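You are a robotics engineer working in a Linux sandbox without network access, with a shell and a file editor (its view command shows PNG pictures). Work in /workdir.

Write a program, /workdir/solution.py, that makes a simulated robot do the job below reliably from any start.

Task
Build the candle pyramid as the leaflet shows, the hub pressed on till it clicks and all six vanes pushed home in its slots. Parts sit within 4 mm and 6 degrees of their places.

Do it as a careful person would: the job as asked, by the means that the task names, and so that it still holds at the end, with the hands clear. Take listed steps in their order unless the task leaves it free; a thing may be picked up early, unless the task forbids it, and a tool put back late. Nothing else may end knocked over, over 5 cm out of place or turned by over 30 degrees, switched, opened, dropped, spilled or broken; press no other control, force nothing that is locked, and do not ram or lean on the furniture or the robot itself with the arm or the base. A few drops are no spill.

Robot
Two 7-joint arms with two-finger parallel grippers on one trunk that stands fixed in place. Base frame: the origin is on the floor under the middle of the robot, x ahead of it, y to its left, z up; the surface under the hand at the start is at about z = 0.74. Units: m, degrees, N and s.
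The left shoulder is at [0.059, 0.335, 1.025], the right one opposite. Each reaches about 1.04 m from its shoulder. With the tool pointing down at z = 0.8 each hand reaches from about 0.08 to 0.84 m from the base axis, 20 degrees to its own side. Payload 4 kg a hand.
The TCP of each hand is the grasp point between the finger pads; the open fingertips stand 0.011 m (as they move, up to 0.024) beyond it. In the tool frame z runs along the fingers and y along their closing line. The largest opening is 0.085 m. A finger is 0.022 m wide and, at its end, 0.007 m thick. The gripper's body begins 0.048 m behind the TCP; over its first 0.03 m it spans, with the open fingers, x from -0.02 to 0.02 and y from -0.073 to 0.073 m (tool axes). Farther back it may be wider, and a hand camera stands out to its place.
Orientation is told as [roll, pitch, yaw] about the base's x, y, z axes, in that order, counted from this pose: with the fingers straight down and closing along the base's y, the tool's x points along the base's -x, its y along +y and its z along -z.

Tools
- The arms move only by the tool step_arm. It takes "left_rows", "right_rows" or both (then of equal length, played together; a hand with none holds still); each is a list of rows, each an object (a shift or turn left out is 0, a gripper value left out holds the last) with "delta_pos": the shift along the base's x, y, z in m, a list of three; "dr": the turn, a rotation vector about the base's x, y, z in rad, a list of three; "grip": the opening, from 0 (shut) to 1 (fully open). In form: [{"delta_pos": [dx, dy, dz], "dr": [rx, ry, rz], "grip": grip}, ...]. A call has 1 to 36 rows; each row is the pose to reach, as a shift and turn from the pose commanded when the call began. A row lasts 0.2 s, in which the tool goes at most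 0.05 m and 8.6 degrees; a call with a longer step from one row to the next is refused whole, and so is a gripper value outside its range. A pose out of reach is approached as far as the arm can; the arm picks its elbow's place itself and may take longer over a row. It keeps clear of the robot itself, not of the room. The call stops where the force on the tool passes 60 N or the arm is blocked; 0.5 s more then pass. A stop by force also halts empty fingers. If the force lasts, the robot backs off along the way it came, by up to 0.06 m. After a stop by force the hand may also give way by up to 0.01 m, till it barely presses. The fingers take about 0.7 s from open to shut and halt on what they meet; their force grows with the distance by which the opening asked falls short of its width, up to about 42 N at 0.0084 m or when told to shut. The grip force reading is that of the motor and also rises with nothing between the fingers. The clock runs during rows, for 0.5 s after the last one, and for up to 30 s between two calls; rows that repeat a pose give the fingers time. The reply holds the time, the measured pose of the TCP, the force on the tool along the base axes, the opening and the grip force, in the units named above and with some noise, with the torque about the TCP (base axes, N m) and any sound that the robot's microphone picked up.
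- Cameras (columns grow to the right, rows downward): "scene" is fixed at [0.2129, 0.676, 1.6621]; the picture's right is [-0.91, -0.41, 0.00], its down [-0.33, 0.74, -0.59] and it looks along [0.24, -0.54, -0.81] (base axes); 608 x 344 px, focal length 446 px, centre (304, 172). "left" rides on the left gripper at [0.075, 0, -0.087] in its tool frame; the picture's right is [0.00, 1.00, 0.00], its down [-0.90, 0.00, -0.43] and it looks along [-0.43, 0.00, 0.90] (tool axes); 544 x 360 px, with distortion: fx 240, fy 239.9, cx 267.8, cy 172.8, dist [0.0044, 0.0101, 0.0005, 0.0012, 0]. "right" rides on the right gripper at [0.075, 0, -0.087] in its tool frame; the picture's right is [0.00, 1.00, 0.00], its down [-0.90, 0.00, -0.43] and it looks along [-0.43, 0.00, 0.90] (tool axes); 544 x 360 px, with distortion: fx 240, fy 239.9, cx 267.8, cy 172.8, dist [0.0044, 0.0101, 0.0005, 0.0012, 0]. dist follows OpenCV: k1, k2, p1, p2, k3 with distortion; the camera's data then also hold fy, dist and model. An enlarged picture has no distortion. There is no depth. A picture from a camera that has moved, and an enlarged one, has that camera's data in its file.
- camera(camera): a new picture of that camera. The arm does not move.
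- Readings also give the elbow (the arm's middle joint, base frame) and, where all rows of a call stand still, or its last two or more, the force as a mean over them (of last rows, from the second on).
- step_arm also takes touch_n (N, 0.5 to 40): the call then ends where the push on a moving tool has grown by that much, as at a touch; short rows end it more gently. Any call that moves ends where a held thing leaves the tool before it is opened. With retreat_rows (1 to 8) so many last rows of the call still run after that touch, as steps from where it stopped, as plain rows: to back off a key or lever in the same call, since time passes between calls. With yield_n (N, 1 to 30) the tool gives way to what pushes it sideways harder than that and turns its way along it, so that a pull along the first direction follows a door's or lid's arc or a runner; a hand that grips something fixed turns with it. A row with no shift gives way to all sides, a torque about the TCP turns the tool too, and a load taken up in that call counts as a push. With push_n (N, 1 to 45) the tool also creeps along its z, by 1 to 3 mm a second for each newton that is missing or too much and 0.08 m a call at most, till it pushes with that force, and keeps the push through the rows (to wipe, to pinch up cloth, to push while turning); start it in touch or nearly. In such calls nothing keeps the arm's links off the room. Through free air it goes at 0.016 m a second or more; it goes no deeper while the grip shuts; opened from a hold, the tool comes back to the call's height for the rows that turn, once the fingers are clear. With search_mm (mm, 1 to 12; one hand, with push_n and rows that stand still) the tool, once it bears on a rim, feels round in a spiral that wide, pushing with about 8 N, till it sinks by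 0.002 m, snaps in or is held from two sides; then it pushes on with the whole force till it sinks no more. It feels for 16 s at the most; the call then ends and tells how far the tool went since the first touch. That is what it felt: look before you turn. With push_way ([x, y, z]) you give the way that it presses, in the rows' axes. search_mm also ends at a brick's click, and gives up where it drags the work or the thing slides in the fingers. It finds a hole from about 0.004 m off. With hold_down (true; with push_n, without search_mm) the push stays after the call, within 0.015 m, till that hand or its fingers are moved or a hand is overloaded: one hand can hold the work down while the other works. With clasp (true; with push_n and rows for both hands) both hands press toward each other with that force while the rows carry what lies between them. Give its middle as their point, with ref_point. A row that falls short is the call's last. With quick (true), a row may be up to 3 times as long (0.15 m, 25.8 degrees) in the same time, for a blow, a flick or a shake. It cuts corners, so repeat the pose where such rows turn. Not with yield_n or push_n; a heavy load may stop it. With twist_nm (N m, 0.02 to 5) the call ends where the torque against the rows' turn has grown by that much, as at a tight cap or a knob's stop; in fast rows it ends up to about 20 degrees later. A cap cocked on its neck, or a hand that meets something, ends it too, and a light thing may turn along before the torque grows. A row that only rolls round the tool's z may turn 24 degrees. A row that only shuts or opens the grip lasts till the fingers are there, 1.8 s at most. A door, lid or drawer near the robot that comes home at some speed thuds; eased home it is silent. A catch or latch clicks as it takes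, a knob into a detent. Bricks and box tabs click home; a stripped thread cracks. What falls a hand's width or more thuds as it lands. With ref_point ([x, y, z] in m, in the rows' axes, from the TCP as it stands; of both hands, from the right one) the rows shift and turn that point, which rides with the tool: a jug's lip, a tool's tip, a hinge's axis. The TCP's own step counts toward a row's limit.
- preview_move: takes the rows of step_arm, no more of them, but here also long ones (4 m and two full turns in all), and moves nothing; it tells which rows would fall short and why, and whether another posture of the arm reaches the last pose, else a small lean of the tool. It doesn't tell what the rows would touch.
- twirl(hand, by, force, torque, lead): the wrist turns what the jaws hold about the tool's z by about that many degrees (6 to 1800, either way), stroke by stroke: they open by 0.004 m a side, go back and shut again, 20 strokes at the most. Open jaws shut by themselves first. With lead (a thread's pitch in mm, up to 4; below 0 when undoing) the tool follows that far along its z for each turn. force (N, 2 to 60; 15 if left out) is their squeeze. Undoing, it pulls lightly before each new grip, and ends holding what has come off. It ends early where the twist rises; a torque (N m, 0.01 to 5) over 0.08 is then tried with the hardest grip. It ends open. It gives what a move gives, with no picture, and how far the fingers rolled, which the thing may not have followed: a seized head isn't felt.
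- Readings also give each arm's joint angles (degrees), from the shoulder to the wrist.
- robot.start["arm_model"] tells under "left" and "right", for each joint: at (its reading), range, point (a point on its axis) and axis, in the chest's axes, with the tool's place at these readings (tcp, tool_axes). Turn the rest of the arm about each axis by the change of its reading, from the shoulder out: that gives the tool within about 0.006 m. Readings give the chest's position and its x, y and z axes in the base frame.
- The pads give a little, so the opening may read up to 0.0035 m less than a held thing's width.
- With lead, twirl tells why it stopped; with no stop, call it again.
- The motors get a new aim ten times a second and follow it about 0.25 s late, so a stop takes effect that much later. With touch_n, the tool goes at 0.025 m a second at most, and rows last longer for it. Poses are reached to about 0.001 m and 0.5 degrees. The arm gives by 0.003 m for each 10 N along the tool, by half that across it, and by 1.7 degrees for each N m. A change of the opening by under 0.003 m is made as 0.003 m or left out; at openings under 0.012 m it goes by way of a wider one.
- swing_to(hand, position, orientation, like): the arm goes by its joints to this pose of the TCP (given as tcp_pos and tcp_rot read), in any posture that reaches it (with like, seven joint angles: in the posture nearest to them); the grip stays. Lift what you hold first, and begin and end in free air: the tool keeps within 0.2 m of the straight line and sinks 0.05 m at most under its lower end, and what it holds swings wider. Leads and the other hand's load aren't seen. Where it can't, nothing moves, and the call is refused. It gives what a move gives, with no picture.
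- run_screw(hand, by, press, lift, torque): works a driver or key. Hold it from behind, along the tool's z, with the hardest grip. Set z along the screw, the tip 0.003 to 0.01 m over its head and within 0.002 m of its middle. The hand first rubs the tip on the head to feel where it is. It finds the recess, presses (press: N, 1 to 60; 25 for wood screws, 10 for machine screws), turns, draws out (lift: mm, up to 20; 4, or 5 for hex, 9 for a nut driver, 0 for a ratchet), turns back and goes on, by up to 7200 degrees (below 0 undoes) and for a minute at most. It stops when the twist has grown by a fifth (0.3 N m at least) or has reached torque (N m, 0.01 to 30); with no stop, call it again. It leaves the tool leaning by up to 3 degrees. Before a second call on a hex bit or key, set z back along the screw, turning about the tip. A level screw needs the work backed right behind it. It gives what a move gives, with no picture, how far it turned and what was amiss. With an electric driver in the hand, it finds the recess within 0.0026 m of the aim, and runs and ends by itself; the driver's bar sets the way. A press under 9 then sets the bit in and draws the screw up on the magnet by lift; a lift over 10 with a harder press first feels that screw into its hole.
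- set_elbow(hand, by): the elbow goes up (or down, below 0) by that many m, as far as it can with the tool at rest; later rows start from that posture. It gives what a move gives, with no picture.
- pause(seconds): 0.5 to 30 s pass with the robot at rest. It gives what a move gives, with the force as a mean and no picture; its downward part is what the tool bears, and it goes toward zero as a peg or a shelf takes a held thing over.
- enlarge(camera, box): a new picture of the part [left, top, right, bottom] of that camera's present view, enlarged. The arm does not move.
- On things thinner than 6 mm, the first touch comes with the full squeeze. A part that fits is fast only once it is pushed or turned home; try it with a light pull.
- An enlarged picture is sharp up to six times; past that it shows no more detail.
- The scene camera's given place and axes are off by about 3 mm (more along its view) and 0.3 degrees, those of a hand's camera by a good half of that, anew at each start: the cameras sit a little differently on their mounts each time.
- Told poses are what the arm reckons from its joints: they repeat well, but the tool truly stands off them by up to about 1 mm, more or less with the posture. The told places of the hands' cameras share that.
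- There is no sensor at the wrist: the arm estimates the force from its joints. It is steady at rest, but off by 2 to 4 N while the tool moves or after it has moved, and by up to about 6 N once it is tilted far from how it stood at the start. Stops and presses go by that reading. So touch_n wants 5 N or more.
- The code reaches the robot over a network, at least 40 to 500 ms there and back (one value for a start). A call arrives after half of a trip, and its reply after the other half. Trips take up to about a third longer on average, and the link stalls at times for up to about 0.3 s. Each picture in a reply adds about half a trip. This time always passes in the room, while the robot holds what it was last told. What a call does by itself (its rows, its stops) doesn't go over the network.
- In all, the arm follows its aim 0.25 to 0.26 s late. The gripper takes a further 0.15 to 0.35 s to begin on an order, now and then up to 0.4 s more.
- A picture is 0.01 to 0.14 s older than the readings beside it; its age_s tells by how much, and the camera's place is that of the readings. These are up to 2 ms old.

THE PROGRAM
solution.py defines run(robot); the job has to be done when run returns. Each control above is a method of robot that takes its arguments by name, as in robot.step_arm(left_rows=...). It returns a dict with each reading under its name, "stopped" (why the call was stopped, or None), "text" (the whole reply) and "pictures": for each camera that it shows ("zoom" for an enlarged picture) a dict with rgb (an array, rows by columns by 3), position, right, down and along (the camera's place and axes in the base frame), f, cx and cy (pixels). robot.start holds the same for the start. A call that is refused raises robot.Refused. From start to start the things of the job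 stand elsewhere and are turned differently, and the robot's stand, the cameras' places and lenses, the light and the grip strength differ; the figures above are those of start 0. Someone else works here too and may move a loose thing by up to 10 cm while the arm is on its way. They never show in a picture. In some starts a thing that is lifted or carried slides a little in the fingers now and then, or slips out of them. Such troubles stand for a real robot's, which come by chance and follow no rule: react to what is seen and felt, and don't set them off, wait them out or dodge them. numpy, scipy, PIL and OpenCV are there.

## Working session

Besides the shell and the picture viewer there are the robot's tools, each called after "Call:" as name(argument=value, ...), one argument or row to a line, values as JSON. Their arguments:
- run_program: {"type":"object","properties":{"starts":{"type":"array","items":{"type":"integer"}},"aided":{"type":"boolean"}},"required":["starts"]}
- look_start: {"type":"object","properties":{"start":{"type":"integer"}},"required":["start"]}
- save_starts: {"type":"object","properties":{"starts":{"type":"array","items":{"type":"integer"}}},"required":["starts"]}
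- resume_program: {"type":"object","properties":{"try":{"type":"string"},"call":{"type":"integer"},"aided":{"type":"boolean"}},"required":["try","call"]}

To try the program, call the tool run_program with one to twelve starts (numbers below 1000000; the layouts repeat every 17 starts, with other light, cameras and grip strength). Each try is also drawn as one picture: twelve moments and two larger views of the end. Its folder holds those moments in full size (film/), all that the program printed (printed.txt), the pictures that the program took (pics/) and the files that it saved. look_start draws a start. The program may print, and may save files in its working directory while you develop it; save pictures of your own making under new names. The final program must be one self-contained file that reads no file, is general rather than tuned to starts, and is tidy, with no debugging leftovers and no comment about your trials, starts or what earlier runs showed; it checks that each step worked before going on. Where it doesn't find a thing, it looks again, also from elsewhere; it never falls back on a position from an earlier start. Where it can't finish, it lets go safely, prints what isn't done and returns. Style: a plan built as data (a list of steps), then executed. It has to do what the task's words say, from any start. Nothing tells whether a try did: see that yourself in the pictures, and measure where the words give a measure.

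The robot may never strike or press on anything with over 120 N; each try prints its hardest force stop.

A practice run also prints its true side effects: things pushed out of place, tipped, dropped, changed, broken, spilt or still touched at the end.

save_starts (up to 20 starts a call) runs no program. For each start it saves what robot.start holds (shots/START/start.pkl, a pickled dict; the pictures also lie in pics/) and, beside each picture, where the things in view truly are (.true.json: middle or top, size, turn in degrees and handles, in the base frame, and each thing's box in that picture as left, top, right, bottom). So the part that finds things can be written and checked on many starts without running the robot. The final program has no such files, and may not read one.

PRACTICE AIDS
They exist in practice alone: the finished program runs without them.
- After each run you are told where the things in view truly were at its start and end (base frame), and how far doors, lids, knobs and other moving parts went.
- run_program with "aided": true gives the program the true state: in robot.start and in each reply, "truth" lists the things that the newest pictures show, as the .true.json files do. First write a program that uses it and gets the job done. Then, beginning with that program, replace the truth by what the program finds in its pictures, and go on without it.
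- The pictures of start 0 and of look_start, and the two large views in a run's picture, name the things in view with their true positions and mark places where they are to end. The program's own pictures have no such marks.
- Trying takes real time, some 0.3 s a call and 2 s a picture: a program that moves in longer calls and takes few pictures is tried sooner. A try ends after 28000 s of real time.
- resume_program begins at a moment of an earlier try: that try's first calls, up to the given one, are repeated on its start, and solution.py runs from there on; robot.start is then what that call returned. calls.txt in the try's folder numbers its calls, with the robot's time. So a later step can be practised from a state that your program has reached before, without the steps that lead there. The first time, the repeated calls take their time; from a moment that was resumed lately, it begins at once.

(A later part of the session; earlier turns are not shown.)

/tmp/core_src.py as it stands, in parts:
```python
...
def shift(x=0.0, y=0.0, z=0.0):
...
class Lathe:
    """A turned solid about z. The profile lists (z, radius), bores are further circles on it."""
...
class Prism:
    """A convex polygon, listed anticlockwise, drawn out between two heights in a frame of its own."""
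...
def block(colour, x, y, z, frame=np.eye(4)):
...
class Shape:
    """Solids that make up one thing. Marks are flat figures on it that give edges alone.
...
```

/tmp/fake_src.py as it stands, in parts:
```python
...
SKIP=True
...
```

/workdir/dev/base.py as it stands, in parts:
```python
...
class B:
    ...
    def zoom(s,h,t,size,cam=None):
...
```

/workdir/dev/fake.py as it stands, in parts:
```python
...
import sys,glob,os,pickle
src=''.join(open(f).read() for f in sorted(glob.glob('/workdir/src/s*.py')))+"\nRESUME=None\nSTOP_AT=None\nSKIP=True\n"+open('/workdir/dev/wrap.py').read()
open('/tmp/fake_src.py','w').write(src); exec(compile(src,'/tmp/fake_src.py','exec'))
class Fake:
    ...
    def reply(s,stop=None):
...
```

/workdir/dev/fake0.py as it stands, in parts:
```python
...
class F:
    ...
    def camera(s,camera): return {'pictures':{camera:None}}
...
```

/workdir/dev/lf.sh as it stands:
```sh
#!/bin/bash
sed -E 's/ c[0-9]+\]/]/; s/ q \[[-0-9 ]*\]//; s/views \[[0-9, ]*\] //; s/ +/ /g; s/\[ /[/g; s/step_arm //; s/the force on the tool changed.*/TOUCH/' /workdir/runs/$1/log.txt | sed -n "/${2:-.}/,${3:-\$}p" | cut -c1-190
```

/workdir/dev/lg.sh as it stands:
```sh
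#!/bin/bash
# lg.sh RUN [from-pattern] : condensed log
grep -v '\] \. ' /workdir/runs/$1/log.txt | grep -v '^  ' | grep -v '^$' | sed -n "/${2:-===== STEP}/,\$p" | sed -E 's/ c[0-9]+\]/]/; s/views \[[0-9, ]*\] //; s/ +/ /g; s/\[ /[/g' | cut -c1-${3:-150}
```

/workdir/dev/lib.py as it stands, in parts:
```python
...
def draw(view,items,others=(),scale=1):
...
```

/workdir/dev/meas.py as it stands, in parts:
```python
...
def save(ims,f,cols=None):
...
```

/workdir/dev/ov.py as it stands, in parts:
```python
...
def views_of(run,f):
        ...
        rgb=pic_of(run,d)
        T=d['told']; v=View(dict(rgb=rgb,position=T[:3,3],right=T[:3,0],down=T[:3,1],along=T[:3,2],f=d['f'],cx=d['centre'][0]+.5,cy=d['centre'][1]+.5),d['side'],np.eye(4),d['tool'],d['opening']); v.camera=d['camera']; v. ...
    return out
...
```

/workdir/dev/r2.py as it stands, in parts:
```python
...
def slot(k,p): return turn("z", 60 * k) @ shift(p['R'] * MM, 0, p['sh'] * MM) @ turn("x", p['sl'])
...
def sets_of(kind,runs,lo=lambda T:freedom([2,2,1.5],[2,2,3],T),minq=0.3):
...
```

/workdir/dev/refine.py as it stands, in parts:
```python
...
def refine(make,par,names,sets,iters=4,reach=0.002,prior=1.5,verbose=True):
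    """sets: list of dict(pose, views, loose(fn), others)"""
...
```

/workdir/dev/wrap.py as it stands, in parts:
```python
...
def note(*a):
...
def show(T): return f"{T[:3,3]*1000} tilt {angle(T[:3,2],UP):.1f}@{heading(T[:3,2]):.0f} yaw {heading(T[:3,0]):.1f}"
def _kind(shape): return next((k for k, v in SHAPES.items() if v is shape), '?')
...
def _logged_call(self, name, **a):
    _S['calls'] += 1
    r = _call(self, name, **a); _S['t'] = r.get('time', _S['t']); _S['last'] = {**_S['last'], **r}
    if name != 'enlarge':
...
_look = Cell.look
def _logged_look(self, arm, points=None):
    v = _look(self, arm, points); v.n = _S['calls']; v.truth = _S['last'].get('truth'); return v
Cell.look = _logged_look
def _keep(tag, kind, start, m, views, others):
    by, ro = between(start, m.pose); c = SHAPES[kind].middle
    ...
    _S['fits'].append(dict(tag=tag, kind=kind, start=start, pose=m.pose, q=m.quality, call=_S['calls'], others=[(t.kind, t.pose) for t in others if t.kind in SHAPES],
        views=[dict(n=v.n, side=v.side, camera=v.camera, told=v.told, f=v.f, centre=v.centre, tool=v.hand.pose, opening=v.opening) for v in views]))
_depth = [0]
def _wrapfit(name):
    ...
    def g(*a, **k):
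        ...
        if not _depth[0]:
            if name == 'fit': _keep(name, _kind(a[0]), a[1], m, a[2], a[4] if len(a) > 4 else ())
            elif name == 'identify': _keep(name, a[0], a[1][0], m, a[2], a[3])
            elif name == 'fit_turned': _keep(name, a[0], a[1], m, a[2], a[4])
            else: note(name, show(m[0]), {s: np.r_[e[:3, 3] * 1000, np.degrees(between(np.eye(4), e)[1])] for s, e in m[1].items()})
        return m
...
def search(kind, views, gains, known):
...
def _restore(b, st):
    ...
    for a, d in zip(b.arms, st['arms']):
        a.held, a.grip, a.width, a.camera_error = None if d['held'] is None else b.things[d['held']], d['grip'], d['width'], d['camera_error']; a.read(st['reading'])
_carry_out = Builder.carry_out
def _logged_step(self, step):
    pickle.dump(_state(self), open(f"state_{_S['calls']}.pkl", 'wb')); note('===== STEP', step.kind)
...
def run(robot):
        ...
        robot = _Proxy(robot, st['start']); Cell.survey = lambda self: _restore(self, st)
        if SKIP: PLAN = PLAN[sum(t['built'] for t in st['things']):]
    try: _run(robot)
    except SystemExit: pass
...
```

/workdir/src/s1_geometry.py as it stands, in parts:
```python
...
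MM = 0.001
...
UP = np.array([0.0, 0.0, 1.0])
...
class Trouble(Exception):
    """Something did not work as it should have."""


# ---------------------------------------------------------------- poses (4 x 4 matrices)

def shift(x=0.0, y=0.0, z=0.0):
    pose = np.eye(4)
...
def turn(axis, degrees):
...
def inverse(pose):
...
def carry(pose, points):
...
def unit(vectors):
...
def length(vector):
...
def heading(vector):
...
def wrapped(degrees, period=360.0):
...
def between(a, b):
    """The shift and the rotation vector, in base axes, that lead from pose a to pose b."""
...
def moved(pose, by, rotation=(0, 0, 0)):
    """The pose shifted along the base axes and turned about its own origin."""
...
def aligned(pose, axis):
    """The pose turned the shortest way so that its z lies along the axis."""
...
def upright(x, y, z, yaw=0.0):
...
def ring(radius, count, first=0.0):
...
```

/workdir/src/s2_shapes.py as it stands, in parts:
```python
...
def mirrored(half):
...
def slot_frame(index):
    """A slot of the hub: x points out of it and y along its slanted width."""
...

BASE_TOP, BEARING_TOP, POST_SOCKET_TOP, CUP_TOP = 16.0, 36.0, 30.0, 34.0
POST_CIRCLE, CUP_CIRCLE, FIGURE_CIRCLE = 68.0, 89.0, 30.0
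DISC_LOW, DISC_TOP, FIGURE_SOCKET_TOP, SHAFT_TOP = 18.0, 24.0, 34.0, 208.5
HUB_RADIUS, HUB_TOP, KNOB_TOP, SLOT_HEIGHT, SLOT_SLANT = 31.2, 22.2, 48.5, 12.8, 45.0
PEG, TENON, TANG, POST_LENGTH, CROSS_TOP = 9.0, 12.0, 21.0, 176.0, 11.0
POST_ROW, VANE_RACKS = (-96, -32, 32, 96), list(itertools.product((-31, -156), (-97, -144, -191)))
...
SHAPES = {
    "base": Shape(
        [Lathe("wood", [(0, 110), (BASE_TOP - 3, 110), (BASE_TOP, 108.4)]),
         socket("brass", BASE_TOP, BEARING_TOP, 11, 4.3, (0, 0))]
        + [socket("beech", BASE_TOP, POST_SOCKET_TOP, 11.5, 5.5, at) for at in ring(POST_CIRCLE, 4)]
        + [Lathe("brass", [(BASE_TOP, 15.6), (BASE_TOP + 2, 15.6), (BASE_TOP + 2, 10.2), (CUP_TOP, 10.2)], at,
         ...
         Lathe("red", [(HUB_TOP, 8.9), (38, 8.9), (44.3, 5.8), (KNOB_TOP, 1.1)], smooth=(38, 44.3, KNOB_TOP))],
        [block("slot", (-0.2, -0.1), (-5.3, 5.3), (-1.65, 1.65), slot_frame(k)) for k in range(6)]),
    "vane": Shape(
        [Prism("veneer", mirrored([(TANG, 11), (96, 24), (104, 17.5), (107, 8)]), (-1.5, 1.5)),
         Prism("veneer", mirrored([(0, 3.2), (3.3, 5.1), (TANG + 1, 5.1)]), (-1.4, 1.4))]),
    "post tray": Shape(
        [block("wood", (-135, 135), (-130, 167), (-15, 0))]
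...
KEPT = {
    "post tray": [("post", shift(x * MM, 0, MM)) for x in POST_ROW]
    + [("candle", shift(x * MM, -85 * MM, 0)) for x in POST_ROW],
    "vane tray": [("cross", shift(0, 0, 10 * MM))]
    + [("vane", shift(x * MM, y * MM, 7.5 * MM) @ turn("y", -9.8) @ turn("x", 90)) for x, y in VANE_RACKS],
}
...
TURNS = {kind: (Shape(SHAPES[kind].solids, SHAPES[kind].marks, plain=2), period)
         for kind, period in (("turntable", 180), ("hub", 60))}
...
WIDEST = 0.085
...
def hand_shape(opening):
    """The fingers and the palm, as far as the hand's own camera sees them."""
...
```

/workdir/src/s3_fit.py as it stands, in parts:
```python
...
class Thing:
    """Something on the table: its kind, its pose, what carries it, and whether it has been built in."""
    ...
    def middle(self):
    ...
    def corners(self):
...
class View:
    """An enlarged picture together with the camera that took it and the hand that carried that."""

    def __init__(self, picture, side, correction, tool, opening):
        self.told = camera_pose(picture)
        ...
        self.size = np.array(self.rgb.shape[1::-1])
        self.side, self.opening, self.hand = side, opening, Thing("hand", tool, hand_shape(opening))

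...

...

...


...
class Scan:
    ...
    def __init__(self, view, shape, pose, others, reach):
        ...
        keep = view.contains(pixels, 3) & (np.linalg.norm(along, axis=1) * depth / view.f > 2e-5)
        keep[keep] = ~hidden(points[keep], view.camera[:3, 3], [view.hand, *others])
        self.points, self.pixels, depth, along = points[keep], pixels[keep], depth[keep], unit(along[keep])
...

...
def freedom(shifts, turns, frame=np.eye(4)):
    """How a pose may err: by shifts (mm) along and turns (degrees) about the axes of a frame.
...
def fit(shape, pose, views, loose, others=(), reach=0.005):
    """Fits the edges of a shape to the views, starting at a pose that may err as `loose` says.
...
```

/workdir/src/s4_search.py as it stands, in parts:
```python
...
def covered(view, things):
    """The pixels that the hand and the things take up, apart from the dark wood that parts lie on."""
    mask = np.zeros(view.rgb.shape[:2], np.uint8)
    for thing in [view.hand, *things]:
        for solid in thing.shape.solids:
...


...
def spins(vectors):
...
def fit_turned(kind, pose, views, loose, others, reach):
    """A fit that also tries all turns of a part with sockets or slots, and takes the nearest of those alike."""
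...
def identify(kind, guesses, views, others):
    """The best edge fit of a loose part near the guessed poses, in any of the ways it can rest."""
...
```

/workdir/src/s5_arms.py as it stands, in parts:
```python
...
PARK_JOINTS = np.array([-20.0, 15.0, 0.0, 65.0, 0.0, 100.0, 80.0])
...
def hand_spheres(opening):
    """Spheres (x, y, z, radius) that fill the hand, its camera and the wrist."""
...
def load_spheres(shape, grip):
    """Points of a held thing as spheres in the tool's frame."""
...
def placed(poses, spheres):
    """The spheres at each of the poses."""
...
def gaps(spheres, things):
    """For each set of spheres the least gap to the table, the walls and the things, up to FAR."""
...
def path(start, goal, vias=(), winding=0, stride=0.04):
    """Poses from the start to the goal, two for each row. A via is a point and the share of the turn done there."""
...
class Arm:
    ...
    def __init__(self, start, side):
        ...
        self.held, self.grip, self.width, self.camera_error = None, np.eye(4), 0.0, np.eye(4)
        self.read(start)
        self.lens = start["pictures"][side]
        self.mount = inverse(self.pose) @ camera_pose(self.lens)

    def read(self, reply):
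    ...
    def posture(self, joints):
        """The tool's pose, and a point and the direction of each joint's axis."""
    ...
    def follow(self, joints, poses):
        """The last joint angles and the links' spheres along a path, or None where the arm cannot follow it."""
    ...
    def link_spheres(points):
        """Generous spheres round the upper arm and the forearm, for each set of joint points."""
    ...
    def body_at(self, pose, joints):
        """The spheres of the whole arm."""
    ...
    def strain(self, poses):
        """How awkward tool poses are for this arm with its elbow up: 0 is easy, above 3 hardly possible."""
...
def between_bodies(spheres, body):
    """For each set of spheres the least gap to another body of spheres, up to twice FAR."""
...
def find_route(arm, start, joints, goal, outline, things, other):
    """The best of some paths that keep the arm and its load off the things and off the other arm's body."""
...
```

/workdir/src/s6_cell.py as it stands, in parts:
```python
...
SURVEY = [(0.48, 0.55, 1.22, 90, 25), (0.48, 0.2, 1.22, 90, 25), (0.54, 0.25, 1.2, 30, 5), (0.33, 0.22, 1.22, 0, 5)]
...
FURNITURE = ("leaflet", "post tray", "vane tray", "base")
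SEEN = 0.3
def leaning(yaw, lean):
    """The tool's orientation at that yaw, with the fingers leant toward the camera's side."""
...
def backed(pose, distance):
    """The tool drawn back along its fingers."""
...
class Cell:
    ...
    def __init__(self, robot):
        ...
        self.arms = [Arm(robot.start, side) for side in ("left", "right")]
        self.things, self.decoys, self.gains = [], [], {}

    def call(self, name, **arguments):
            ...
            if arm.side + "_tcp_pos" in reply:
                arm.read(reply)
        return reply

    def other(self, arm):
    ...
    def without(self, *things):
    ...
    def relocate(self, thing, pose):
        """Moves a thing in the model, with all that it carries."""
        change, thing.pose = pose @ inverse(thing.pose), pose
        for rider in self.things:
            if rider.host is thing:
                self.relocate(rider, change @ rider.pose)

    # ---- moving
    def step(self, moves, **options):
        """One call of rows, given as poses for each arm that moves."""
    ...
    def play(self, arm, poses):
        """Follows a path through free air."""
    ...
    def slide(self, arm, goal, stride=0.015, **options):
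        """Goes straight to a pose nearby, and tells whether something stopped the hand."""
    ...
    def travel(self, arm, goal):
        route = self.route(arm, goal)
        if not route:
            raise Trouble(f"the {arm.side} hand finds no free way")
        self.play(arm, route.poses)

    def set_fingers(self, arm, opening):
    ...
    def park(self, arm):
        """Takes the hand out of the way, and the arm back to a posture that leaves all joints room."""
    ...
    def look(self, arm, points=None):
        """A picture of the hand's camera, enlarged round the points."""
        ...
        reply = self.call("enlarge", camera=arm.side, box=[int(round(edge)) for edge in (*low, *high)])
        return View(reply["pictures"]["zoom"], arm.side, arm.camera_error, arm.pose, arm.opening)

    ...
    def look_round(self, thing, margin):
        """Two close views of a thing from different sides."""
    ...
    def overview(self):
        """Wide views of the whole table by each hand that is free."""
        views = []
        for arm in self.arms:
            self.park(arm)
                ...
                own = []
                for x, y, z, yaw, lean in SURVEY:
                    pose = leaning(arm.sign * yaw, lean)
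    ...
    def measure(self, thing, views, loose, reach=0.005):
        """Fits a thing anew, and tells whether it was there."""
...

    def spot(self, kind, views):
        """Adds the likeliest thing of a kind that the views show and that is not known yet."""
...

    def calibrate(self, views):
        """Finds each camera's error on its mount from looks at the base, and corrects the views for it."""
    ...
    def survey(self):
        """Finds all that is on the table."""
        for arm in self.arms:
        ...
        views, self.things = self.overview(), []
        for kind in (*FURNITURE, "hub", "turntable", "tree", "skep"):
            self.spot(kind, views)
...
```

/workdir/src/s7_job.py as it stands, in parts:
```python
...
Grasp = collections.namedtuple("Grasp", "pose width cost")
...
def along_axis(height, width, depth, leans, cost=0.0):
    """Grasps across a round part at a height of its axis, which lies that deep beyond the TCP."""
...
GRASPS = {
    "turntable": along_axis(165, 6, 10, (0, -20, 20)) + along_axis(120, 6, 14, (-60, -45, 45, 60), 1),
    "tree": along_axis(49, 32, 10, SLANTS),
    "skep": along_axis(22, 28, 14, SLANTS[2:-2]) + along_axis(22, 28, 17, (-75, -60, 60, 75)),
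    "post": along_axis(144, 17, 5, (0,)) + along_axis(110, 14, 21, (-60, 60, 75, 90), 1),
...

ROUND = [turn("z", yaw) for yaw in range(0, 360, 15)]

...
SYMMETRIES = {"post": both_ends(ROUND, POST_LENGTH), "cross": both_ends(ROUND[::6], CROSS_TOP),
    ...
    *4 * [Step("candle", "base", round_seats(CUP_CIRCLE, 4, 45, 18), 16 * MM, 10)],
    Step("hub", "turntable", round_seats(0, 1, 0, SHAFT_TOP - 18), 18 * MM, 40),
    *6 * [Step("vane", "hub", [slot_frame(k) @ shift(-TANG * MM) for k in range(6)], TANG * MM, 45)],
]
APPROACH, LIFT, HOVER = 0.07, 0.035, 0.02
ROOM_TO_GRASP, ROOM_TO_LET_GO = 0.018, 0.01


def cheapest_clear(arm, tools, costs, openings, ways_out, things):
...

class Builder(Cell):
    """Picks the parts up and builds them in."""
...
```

View /workdir/pics/m.png

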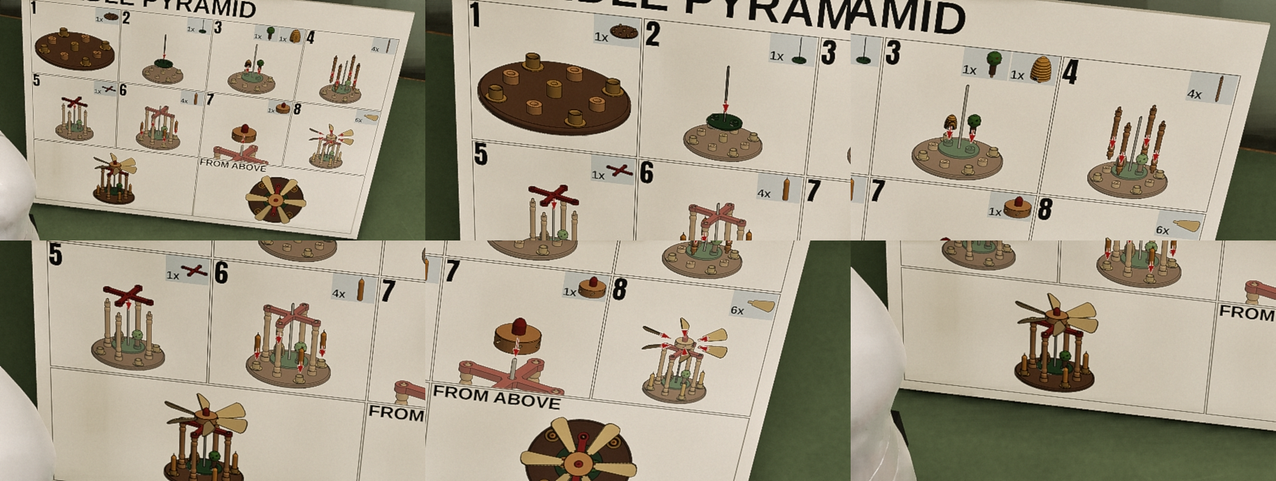

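View /workdir/pics/m2.png

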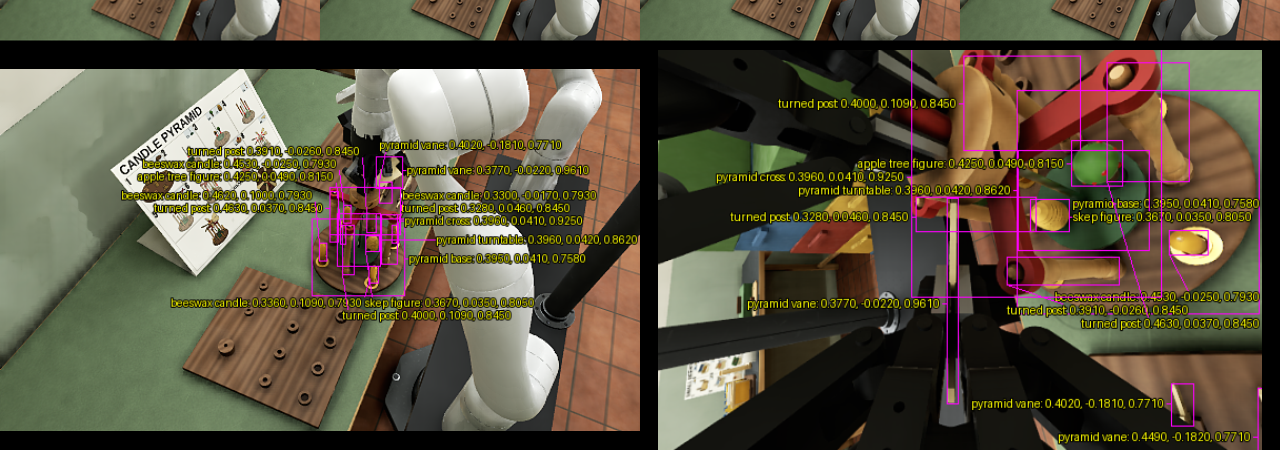

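```bash
cd /workdir && python3 - <<'E'
from PIL import Image
import glob
f=sorted(glob.glob('runs/002_start6/pics/*zoom.png'))[-1]
im=Image.open(f); print(im.size); im.resize((im.width*2,im.height*2),Image.LANCZOS).save('pics/m.png')
E
```

```text
(608, 344)
```

View /workdir/pics/m.png

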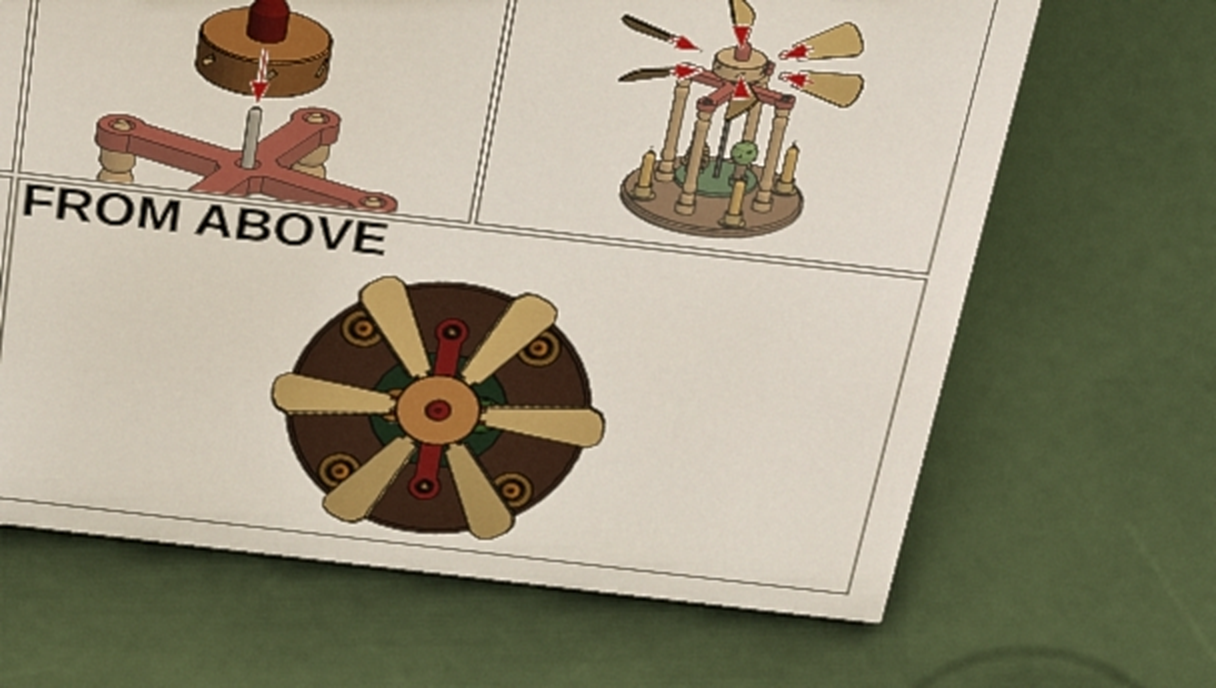

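```bash
cd /workdir
cd dev && cat > r4.py <<'E'
from r2 import *
def hub(p):
    return Shape([Lathe("maple", [(0, p['R']-p['c']),(p['c'],p['R']), (p['H']-p['c'], p['R']), (p['H'], p['R']-p['c'])],bores=[(0,4.3)]),
         Lathe("red", [(p['H'], 8.9), (38, 8.9), (44.3, 5.8), (48.5, 1.1)], smooth=(38, 44.3,48.5))],
        [block("slot", (-0.1, 0.1), (-p['sw'], p['sw']), (-p['st'], p['st']), slot(k,p)@shift(-0.0002)) for k in range(6)])
def vane(p):
    return Shape([Prism("veneer", mirrored([(p['t'], p['w0']), (p['x1'], p['w1']), (p['x2'], p['w2']), (107, p['w3'])]), (-p['h'], p['h'])),
         Prism("veneer", mirrored([(0, p['c0']), (p['cx'], p['tw']), (p['t'] + 1, p['tw'])]), (-p['th'], p['th']))])
def two(kind):
    S=[s for s in sets_of(kind,['015_start0','016_start0'],minq=0.2) if len(s['views'])==2]
    for s in S: s['others']=s['others']+[v.hand for v in s['views']]
    return S
S=two('hub')[:5]; par=dict(R=31.2,H=22.2,c=1,sh=12.8,sl=45,sw=5.3,st=1.65)
par=refine(hub,par,list(par),S,iters=5,reach=0.002); sh=hub(par)
ims=[draw(v,[(sh,s['pose'])],s['others']) for s in S[1:2] for v in s['views']]
S=two('vane')[:4]; par=dict(t=21,w0=11,x1=96,w1=24,x2=104,w2=17.5,w3=8,h=1.5,c0=3.2,cx=3.3,tw=5.1,th=1.4)
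par=refine(vane,par,list(par),S,iters=5,reach=0.002); sh=vane(par)
ims+=[draw(v,[(sh,s['pose'])],s['others']) for s in S[0:1] for v in s['views']]
save(ims,'/workdir/pics/m.png',2)
E
python3 r4.py | grep -v '^[0-3] '
```

```text
4 q 0.631 R=31.06 H=22.26 c=1.05 sh=13.00 sl=44.23 sw=4.89 st=1.34
sd R=0.03 H=0.13 c=0.05 sh=0.18 sl=1.11 sw=0.18 st=0.09
4 q 0.718 t=21.33 w0=10.94 x1=96.31 w1=23.79 x2=104.01 w2=17.90 w3=8.02 h=1.89 c0=2.89 cx=3.15 tw=5.11 th=1.84
sd t=0.17 w0=0.06 x1=0.41 w1=0.11 x2=0.32 w2=0.53 w3=0.66 h=0.04 c0=0.51 cx=0.95 tw=0.06 th=0.06
```

View /workdir/pics/m.png

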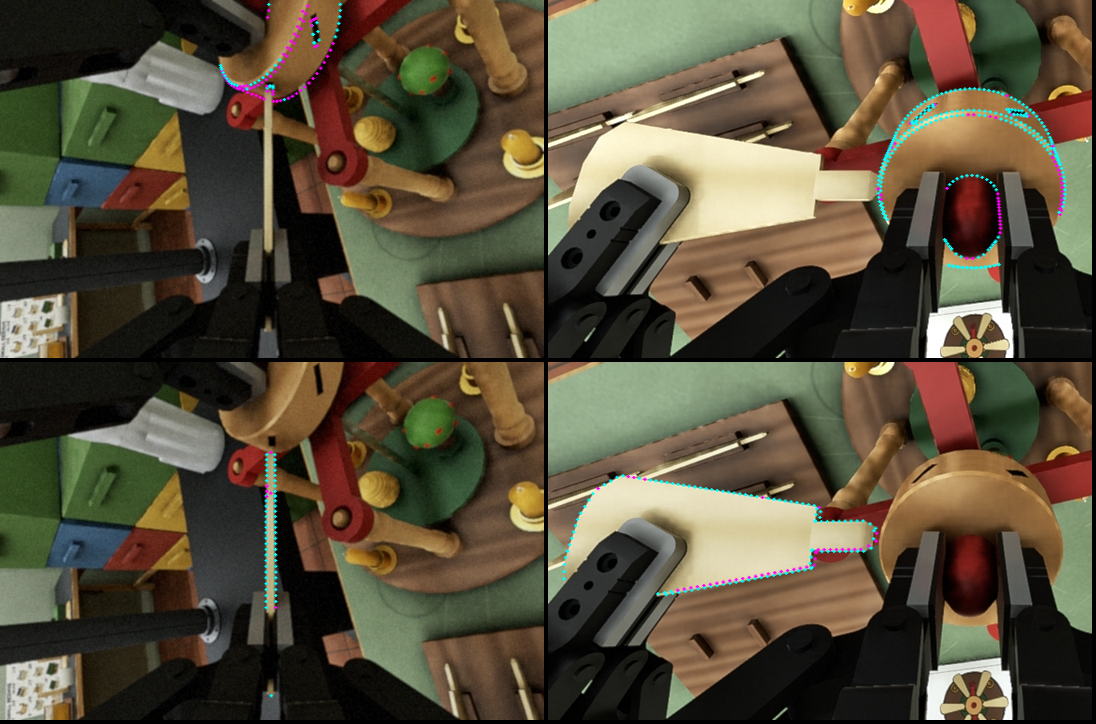

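```bash
cd /workdir && dev/lf.sh 013_start0 | tail -16 | cut -c1-210; dev/lg.sh 012_start0 | grep 'touch\|pushed\|left at\|held at' | cut -c1-110 | awk 'NR%1==0' | head -44
```

```text
[314 656s] . right 18 [0.3948, 0.0411, 1.0317] [0.0, 0.4, -140.4] F [0.4, -0.4, 2.0] w 0.018 
[315 656s] fit hub q 0.56 n 338 moved [0.11 0.38 0.57] [0.29 -0.02 1.07] -> [395.17 41.82 983.78] tilt 0.6@-120 yaw -4.3
[315 656s] fit cross q 0.63 n 207 moved [0.84 -0.57 0.32] [-0.03 0.05 -0.28] -> [395.95 41.45 918.41] tilt 0.2@1 yaw -94.1
[316 658s] . right 3 [0.3946, 0.0408, 1.0167] [0.2, 0.0, -141.7] F [0.0, 0.4, 1.0] w 0.018 
[317 661s] . right 10 {'touch_n': 8} [0.3955, 0.0407, 0.9965] [0.2, 0.0, -141.7] F [-0.7, 0.0, 2.4] w 0.018 stopped in row 10 (right hand): TOUCH
[317 661s] touch hub [0.25 0.43 0.11]
[318 663s] . right 8 {'push_n': 40} [0.3977, 0.0428, 0.9946] [0.1, 0.9, -141.7] F [-1.3, -3.9, 40.3] w 0.018 heard: snap
[318 663s] pushed hub [2.45 2.53 -1.79] {'stopped': None, 'time': 663.0, 'chest position': [-0.0006, -0.0, 1.0249], 'chest axes': [[1.0, 0.0, 0.0006], [0.0, 1.0, 0.0001], [-0.0006, -0.0001, 
[319 663s] fit hub q 0.67 n 375 moved [-0.49 0.12 0.14] [-1.46 1.38 1.27] -> [397.4 43.21 946.82] tilt 0.9@49 yaw -4.4
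[319 663s] fit cross q 0.45 n 162 moved [0.45 0.81 0.14] [0.09 0.13 -0.21] -> [396.39 42.26 918.56] tilt 0.3@-27 yaw -94.0
[319 663s] held at [1.29 1.94 -1.79] tilt 1.1@50 yaw 1.1
[320 665s] . right 1 0.3294117647058824 [0.3981, 0.0429, 0.9945] [0.1, 0.4, -141.7] F [0.6, -0.3, 0.8] w 0.0285 
[321 667s] . right 6 [0.3953, 0.04, 1.0398] [0.1, 0.4, -141.7] F [0.5, -0.5, 1.0] w 0.0285 
[322 667s] fit hub q 0.83 n 431 moved [-2.1 -2.41 -0.07] [0.97 -1.13 0.36] -> [395.85 41.05 946.65] tilt 0.2@169 yaw -4.0
[322 667s] left at [-0.04 -0.36 -1.96] tilt 0.1@94 yaw 1.5
[322 667s] END
[55 117s] touch turntable [0.07 0.07 -0.6 ]
[56 119s] pushed turntable [0.57 -0.13 -0.6 ] 
[57 119s] held at [-0.29 0.34 -0.12] tilt 0.5@-16 yaw -0.3
[60 123s] left at [-0.35 0.51 -0.46] tilt 0.0@-99 yaw -0.3
[104 213s] touch tree [0.17 -0.4 0.8 ]
[105 213s] held at [-0.13 -0.44 0.67] tilt 0.6@113 yaw -0.4
[108 216s] left at [0.06 -0.39 0.2 ] tilt 0.8@-11 yaw -0.7
[133 305s] touch skep [-0.26 -0.4 0.9 ]
[134 305s] held at [1.18 0.65 1.01] tilt 0.6@-143 yaw 2.2
[137 309s] left at [1.43 0.79 0.7 ] tilt 2.3@-66 yaw 2.2
[149 348s] touch post [0.28 -0.05 0.14]
[150 351s] pushed post [1.18 -0.75 0.04] 
[151 351s] held at [0.1 0.65 -0.16] tilt 0.4@1 yaw -0.3
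[154 355s] left at [-0.65 0.3 -0.23] tilt 0.3@22 yaw -0.3
[166 378s] touch post [0.97 -1.04 0.61]
[167 380s] pushed post [1.67 -1.24 0.71] 
[168 380s] held at [0.02 -0.06 0.86] tilt 0.7@20 yaw 0.1
[171 384s] left at [0.34 0.02 -0.71] tilt 0.3@63 yaw 0.1
[182 402s] touch post [0.57 -0.13 1.14]
[183 404s] pushed post [1.57 -0.43 0.94] 
[184 404s] held at [0.03 0.48 2.05] tilt 0.9@31 yaw -0.2
[187 408s] left at [0.22 0.67 2.06] tilt 0.4@39 yaw -0.2
[199 431s] touch post [0.01 -1.43 1.01]
[200 433s] pushed post [0.01 -1.93 1.01] 
[201 433s] held at [0.2 0.17 1.71] tilt 0.9@72 yaw 0.2
[204 437s] left at [-0.18 0.11 1.12] tilt 0.5@56 yaw 0.2
[220 469s] touch cross [-0.16 -0.24 -0.94]
[221 471s] pushed cross [0.84 0.66 -1.04] 
[222 471s] held at [-0.5 0.78 -1.26] tilt 0.4@140 yaw 0.2
[225 475s] left at [-0.74 0.97 -1.36] tilt 0.4@144 yaw 0.2
[239 505s] touch candle [0.83 0.39 1.97]
[240 507s] pushed candle [0.73 0.29 1.97] 
[241 507s] held at [0.84 1.18 0.72] tilt 0.3@170 yaw 0.5
[244 511s] left at [1.1 0.84 0.79] tilt 1.1@-121 yaw 0.5
[256 537s] touch candle [-0.12 -0.33 0.73]
[257 540s] pushed candle [-0.12 -0.43 0.63] 
[258 540s] held at [0.97 5.32 1.25] tilt 4.6@-101 yaw 0.1
[261 543s] left at [1.06 4.5 0.16] tilt 6.3@-104 yaw 0.1
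[274 573s] touch candle [0.26 -0.32 2. ]
[275 576s] pushed candle [0.36 -0.62 2. ] 
[276 576s] held at [-0. 1.31 1.62] tilt 0.6@-70 yaw -0.1
[279 580s] left at [-0.05 1.4 1.15] tilt 2.1@-85 yaw -0.1
[291 605s] touch candle [0.11 -0.16 -0.26]
[292 608s] pushed candle [0.11 0.04 -0.36] 
```

```bash
cd /workdir && python3 - <<'E'
import re
def sub(f,a,b,n=1):
    s=open(f).read(); assert a in s,(f,a); open(f,'w').write(s.replace(a,b) if n==0 else s.replace(a,b,n))
f='src/s2_shapes.py'
sub(f,'''BASE_TOP, BEARING_TOP,''','''def vane_solids(frame=np.eye(4)):
    """A vane from the tip of its tang on along x."""
    return [Prism("veneer", mirrored(half), (-1.75, 1.75), frame) for half in (
        [(21.3, 11), (96.3, 23.9), (104, 17.9), (107, 8)], [(0, 2.9), (3.2, 5.1), (22.3, 5.1)])]


BASE_TOP, BEARING_TOP,''')
sub(f,"= 31.2, 22.2, 48.5, 12.8, 45.0","= 31.0, 22.2, 48.5, 13.0, 45.0")
sub(f,"PEG, TENON, TANG, POST_LENGTH, CROSS_TOP = 9.0, 12.0, 21.0, 176.0, 11.0","PEG, TENON, SLOT_DEPTH, POST_LENGTH, VANE_LENGTH, CROSS_TOP = 9.0, 12.0, 18.0, 176.0, 107.0, 11.0")
s=open(f).read(); a=s.index('    "vane": Shape('); b=s.index('    "post tray": Shape(')
open(f,'w').write(s[:a]+'    "vane": Shape(vane_solids()),\n'+s[b:])
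sub(f,"(-5.3, 5.3), (-1.65, 1.65)","(-5, 5), (-1.4, 1.4)")
sub(f,"(107, 8)","(VANE_LENGTH, 8)")
f='src/s3_fit.py'
sub(f,'''"""An enlarged picture together with the camera that took it and the hand that carried that."""

    def __init__(self, picture, side, correction, tool, opening):''','''"""An enlarged picture together with the camera that took it and the hands as they stood."""

    def __init__(self, picture, side, correction, hands):''')
sub(f,'''self.side, self.opening, self.hand = side, opening, Thing("hand", tool, hand_shape(opening))''','''self.side, self.hands = side, hands''')
sub(f,"[view.hand, *others]","[*view.hands, *others]")
sub('src/s4_search.py',"for thing in [view.hand, *things]:","for thing in [*view.hands, *things]:")
sub('src/s4_search.py',"The pixels that the hand and the things","The pixels that the hands and the things")
f='src/s6_cell.py'
sub(f,'''        return View(reply["pictures"]["zoom"], arm.side, arm.camera_error, arm.pose, arm.opening)''','''        hands = [Thing("hand", hand.pose, hand_shape(hand.opening)) for hand in self.arms]
        return View(reply["pictures"]["zoom"], arm.side, arm.camera_error, hands)''')
sub(f,'''        self.things, self.decoys, self.gains = [], [], {}
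''','''        self.things, self.decoys, self.gains, self.heard = [], [], {}, ""
        self.rng, self.overviews = np.random.default_rng(1), 0
''')
sub(f,'''                arm.read(reply)
        return reply''','''                arm.read(reply)
        self.heard += str(reply.get("heard", ""))
        return reply''')
sub(f,'''        change, thing.pose = pose @ inverse(thing.pose), pose
''','''        change, thing.pose = pose @ inverse(thing.pose), pose
        for arm in self.arms:
            if arm.held is thing:
                arm.grip = inverse(arm.pose) @ pose
''')
sub(f,'''            if not route:
                raise Trouble(f"the {arm.side} hand finds no way out")''','''            if not route:
                self.slide(arm, moved(arm.pose, UP * 0.04), touch_n=12)
                raise Trouble(f"the {arm.side} hand finds no way out")''')
sub(f,'''        """Wide views of the whole table by each hand that is free."""
        views = []
''','''        """Wide views of the whole table by each hand that is free, from other places each time."""
        views, scatter = [], min(self.overviews, 2) / 2 * np.array([0.07, 0.08, 0.02, 25, 8])
        self.overviews += 1
''')
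sub(f,"for x, y, z, yaw, lean in SURVEY:","for x, y, z, yaw, lean in SURVEY + scatter * self.rng.uniform(-1, 1, (len(SURVEY), 5)):")
s=open(f).read(); a=s.index('    def spot(self'); b=s.index('    def calibrate(')
s=s[:a]+'''    def guess(self, kind, views, known):
        """The likeliest pose of a thing of a kind in wide views, apart from the things that are known."""
        guesses = [pose for pose, _ in search(kind, views, self.gains, known)]
        if not guesses:
            raise Trouble(f"no {kind} is to be seen")
        if kind not in FURNITURE:
            return guesses[0]
        fits = [fit(SHAPES[kind], pose, views, freedom([4, 4, 0.5], [0.1, 0.1, 2], pose), known, 0.012) for pose in guesses[:6]]
        return max(fits, key=lambda match: match.quality).pose

    def spot(self, kind, views):
        """Adds a thing of a kind that the views show and that is not known yet, with what is kept on it."""
        thing = Thing(kind, self.guess(kind, views, self.things + self.decoys))
        thing.sure = kind in FURNITURE
        self.things.append(thing)
        self.things += [Thing(name, thing.pose @ pose, host=thing) for name, pose in KEPT.get(kind, ())]

    def inspect(self, thing):
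        """Finds out from close by how a loose thing lies. One that is not there is struck from the model."""
        views, others = self.look_round(thing, 0.025), self.without(thing)
        guesses = [pose for pose, _ in search(thing.kind, views, self.gains, others)]
        match = identify(thing.kind, guesses[:1] + [thing.pose] + guesses[1:], views, others)
        if match.quality < SEEN:
            self.things.remove(thing)
            self.decoys = self.decoys[-2:] + [thing]
            raise Trouble(f"the {thing.kind} is not where it seemed to be")
        if length(match.pose[:3, 3] - thing.pose[:3, 3]) > 0.01:
            thing.host = None
        thing.pose, thing.sure = match.pose, True

    def find_base(self, views):
        """Finds the base anew, and takes all that stands on it along in the model."""
        base = self.first("base")
        apart = [thing for thing in self.things if not thing.built and thing is not base]
        pose = self.guess("base", views, apart)
        yaw = heading(base.pose[:3, 0])
        self.relocate(base, upright(*pose[:3, 3], yaw + wrapped(heading(pose[:3, 0]) - yaw, 90)))
        base.sure = self.measure(base, self.look_round(base, 0.01), freedom([3, 3, 0.5], [0.1, 0.1, 2], base.pose), 0.007)
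        if not base.sure:
            raise Trouble("the base is not where it seemed to be")

'''+s[b:]
s=s.replace('''        """Finds all that is on the table."""''','''        """Finds the leaflet, the trays and the base, and returns the views for the search of the loose parts."""''')
s=s.replace('''for kind in (*FURNITURE, "hub", "turntable", "tree", "skep"):''','''for kind in (*FURNITURE, "hub", "turntable", "tree", "skep"):''')
s=s.replace('''"""Finds the leaflet, the trays and the base, and returns the views for the search of the loose parts."""''','''"""Finds all that is on the table."""''')
open(f,'w').write(s)

s=open('src/s7_job.py').read()
a=s.index('class Builder(Cell):'); head=s[:a]
head=head.replace('''ROUND = [turn''','''KNOB = GRASPS["hub"][0]

# Grasps that only serve to lift a fallen part, so that the other hand can take it over.
LIFTS = {"vane": [Grasp(backed(shift(8 * MM, 0, 0) @ leaning(yaw, 0), 23.5 * MM), 10 * MM, 0) for yaw in (0, 180)],
         "hub": along_axis(11, 62, 8, (-135, -110, -90, 90, 110, 135, 160, 180)),
         "candle": along_axis(16, 14, 22, (-90, 90)), "post": along_axis(70, 14, 21, (-90, 90)),
         "turntable": along_axis(90, 6, 18, (-90, -70, 70, 90))}

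ROUND = [turn''')
head=head.replace('''[slot_frame(k) @ shift(-TANG * MM) for k in range(6)], TANG * MM, 45)''','''[slot_frame(k) @ shift(-SLOT_DEPTH * MM) for k in range(6)], SLOT_DEPTH * MM, 36)''')
head=head.replace('''18 * MM, 40),''','''18 * MM, 45),''')
open('src/s7_plan.py','w').write(head.rstrip()+'\n')
E
mv src/s7_job.py dev/old_s7.txt
cat >> src/s7_plan.py <<'E'


class Planner(Cell):
    """Chooses grasps, seats and routes."""

    def free_seats(self, step):
        host = self.first(step.host)
        taken = [thing.pose[:3, 3] for thing in self.things if thing.built and thing.host is host and thing.kind != "turntable"]
        return [seat for seat in step.seats if all(length((host.pose @ seat)[:3, 3] - place) > 0.008 for place in taken)]

    def rotor(self):
        return [thing for thing in self.things if thing.built and thing.kind in ("hub", "vane")]

    def on_knob(self, yaw):
        """The pose in which a hand holds the hub with its fingers closing at right angles to that heading."""
        return upright(*self.first("hub").pose[:3, 3], yaw) @ KNOB.pose

    def way_out(self, step, seat):
        """The direction in which a part comes out of its seat."""
        return (self.first("hub").pose @ seat)[:3, 0] if step.kind == "vane" else UP

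    def placements(self, arm, step, grasp, seats, things):
        """Yields the seats, with their costs, at which the hand is clear while it holds a part so."""
        tools, costs = self.first(step.host).pose @ np.array(seats) @ grasp.pose, np.zeros(len(seats))
        if step.kind == "vane":
            holds = [self.on_knob(heading(self.way_out(step, seat)) + 90) for seat in seats]
            costs = 0.5 * self.other(arm).strain(np.array(holds))

        def ways_out(k):
            return [moved(tools[k], self.way_out(step, seats[k]) * (step.depth + HOVER) * share) for share in (0.5, 1)] + [
                backed(tools[k], APPROACH * share) for share in (0.3, 0.6, 1)]

        openings = np.full(len(tools), grasp.width + ROOM_TO_LET_GO)
        for k, cost in cheapest_clear(arm, tools, costs, openings, ways_out, things):
            yield seats[k], cost

    def choices(self, step, part):
        """All ways in which a part may sit, and what is then in the way. The hub can be turned to suit a vane."""
        if step.kind == "vane":
            return [yaw @ step.seats[0] @ own for yaw in ROUND for own in SYMMETRIES["vane"]], self.without(part, *self.rotor())
        turns = {"turntable": ROUND[::6], "hub": ROUND[::4]}.get(step.kind) or SYMMETRIES.get(step.kind, ROUND)
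        return [seat @ own for seat in self.free_seats(step) for own in turns], self.without(part)

    def way_to_seat(self, arm, step, grasp, seats, things, start, joints, other):
        """The seat for a part held so, the route to the pose in front of it, and their cost."""
        outline = np.r_[hand_spheres(grasp.width), load_spheres(SHAPES[step.kind], inverse(grasp.pose))]
        for seat, cost in itertools.islice(self.placements(arm, step, grasp, seats, things), 6):
            tool = self.first(step.host).pose @ seat @ grasp.pose
            hover = moved(tool, self.way_out(step, seat) * (step.depth + HOVER))
            route = find_route(arm, start, joints, hover, outline, things, other)
            if route and self.can_follow(arm, route.joints, [hover, tool, backed(tool, APPROACH)]):
                return seat, route, cost + route.cost
        return None

    def can_follow(self, arm, joints, corners):
        """The joint angles after straight moves from corner to corner, if the arm can make them."""
        followed = arm.follow(joints, np.concatenate([path(a, b) for a, b in zip(corners, corners[1:])]))
        return followed if followed and gaps(followed[1], self.things).min() > 0 else None

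    def usable(self, arm, step, part):
        """The grasps of a part, each with the cost of building it in so."""
        grasps = []
        for grasp in GRASPS[step.kind]:
            _, cost = next(self.placements(arm, step, grasp, *self.choices(step, part)), (None, 20))
            grasps.append(grasp._replace(cost=grasp.cost + cost))
        return grasps

    def picks(self, arm, parts, grasps):
        """Yields the cost, the part, the grasp and the arm's pose and joint angles for ways to lift one of the parts."""
        options = [(part, grasp._replace(pose=own @ grasp.pose))
                   for grasp in grasps for part in parts for own in SYMMETRIES.get(part.kind, ROUND)]
        tools = np.array([part.pose @ grasp.pose for part, grasp in options])
        costs, openings = np.array([(grasp.cost, grasp.width + ROOM_TO_GRASP) for _, grasp in options]).T

        def ways_out(k):
            return [backed(tools[k], APPROACH * share) for share in (0.3, 0.6, 1)] + [moved(tools[k], UP * LIFT)]

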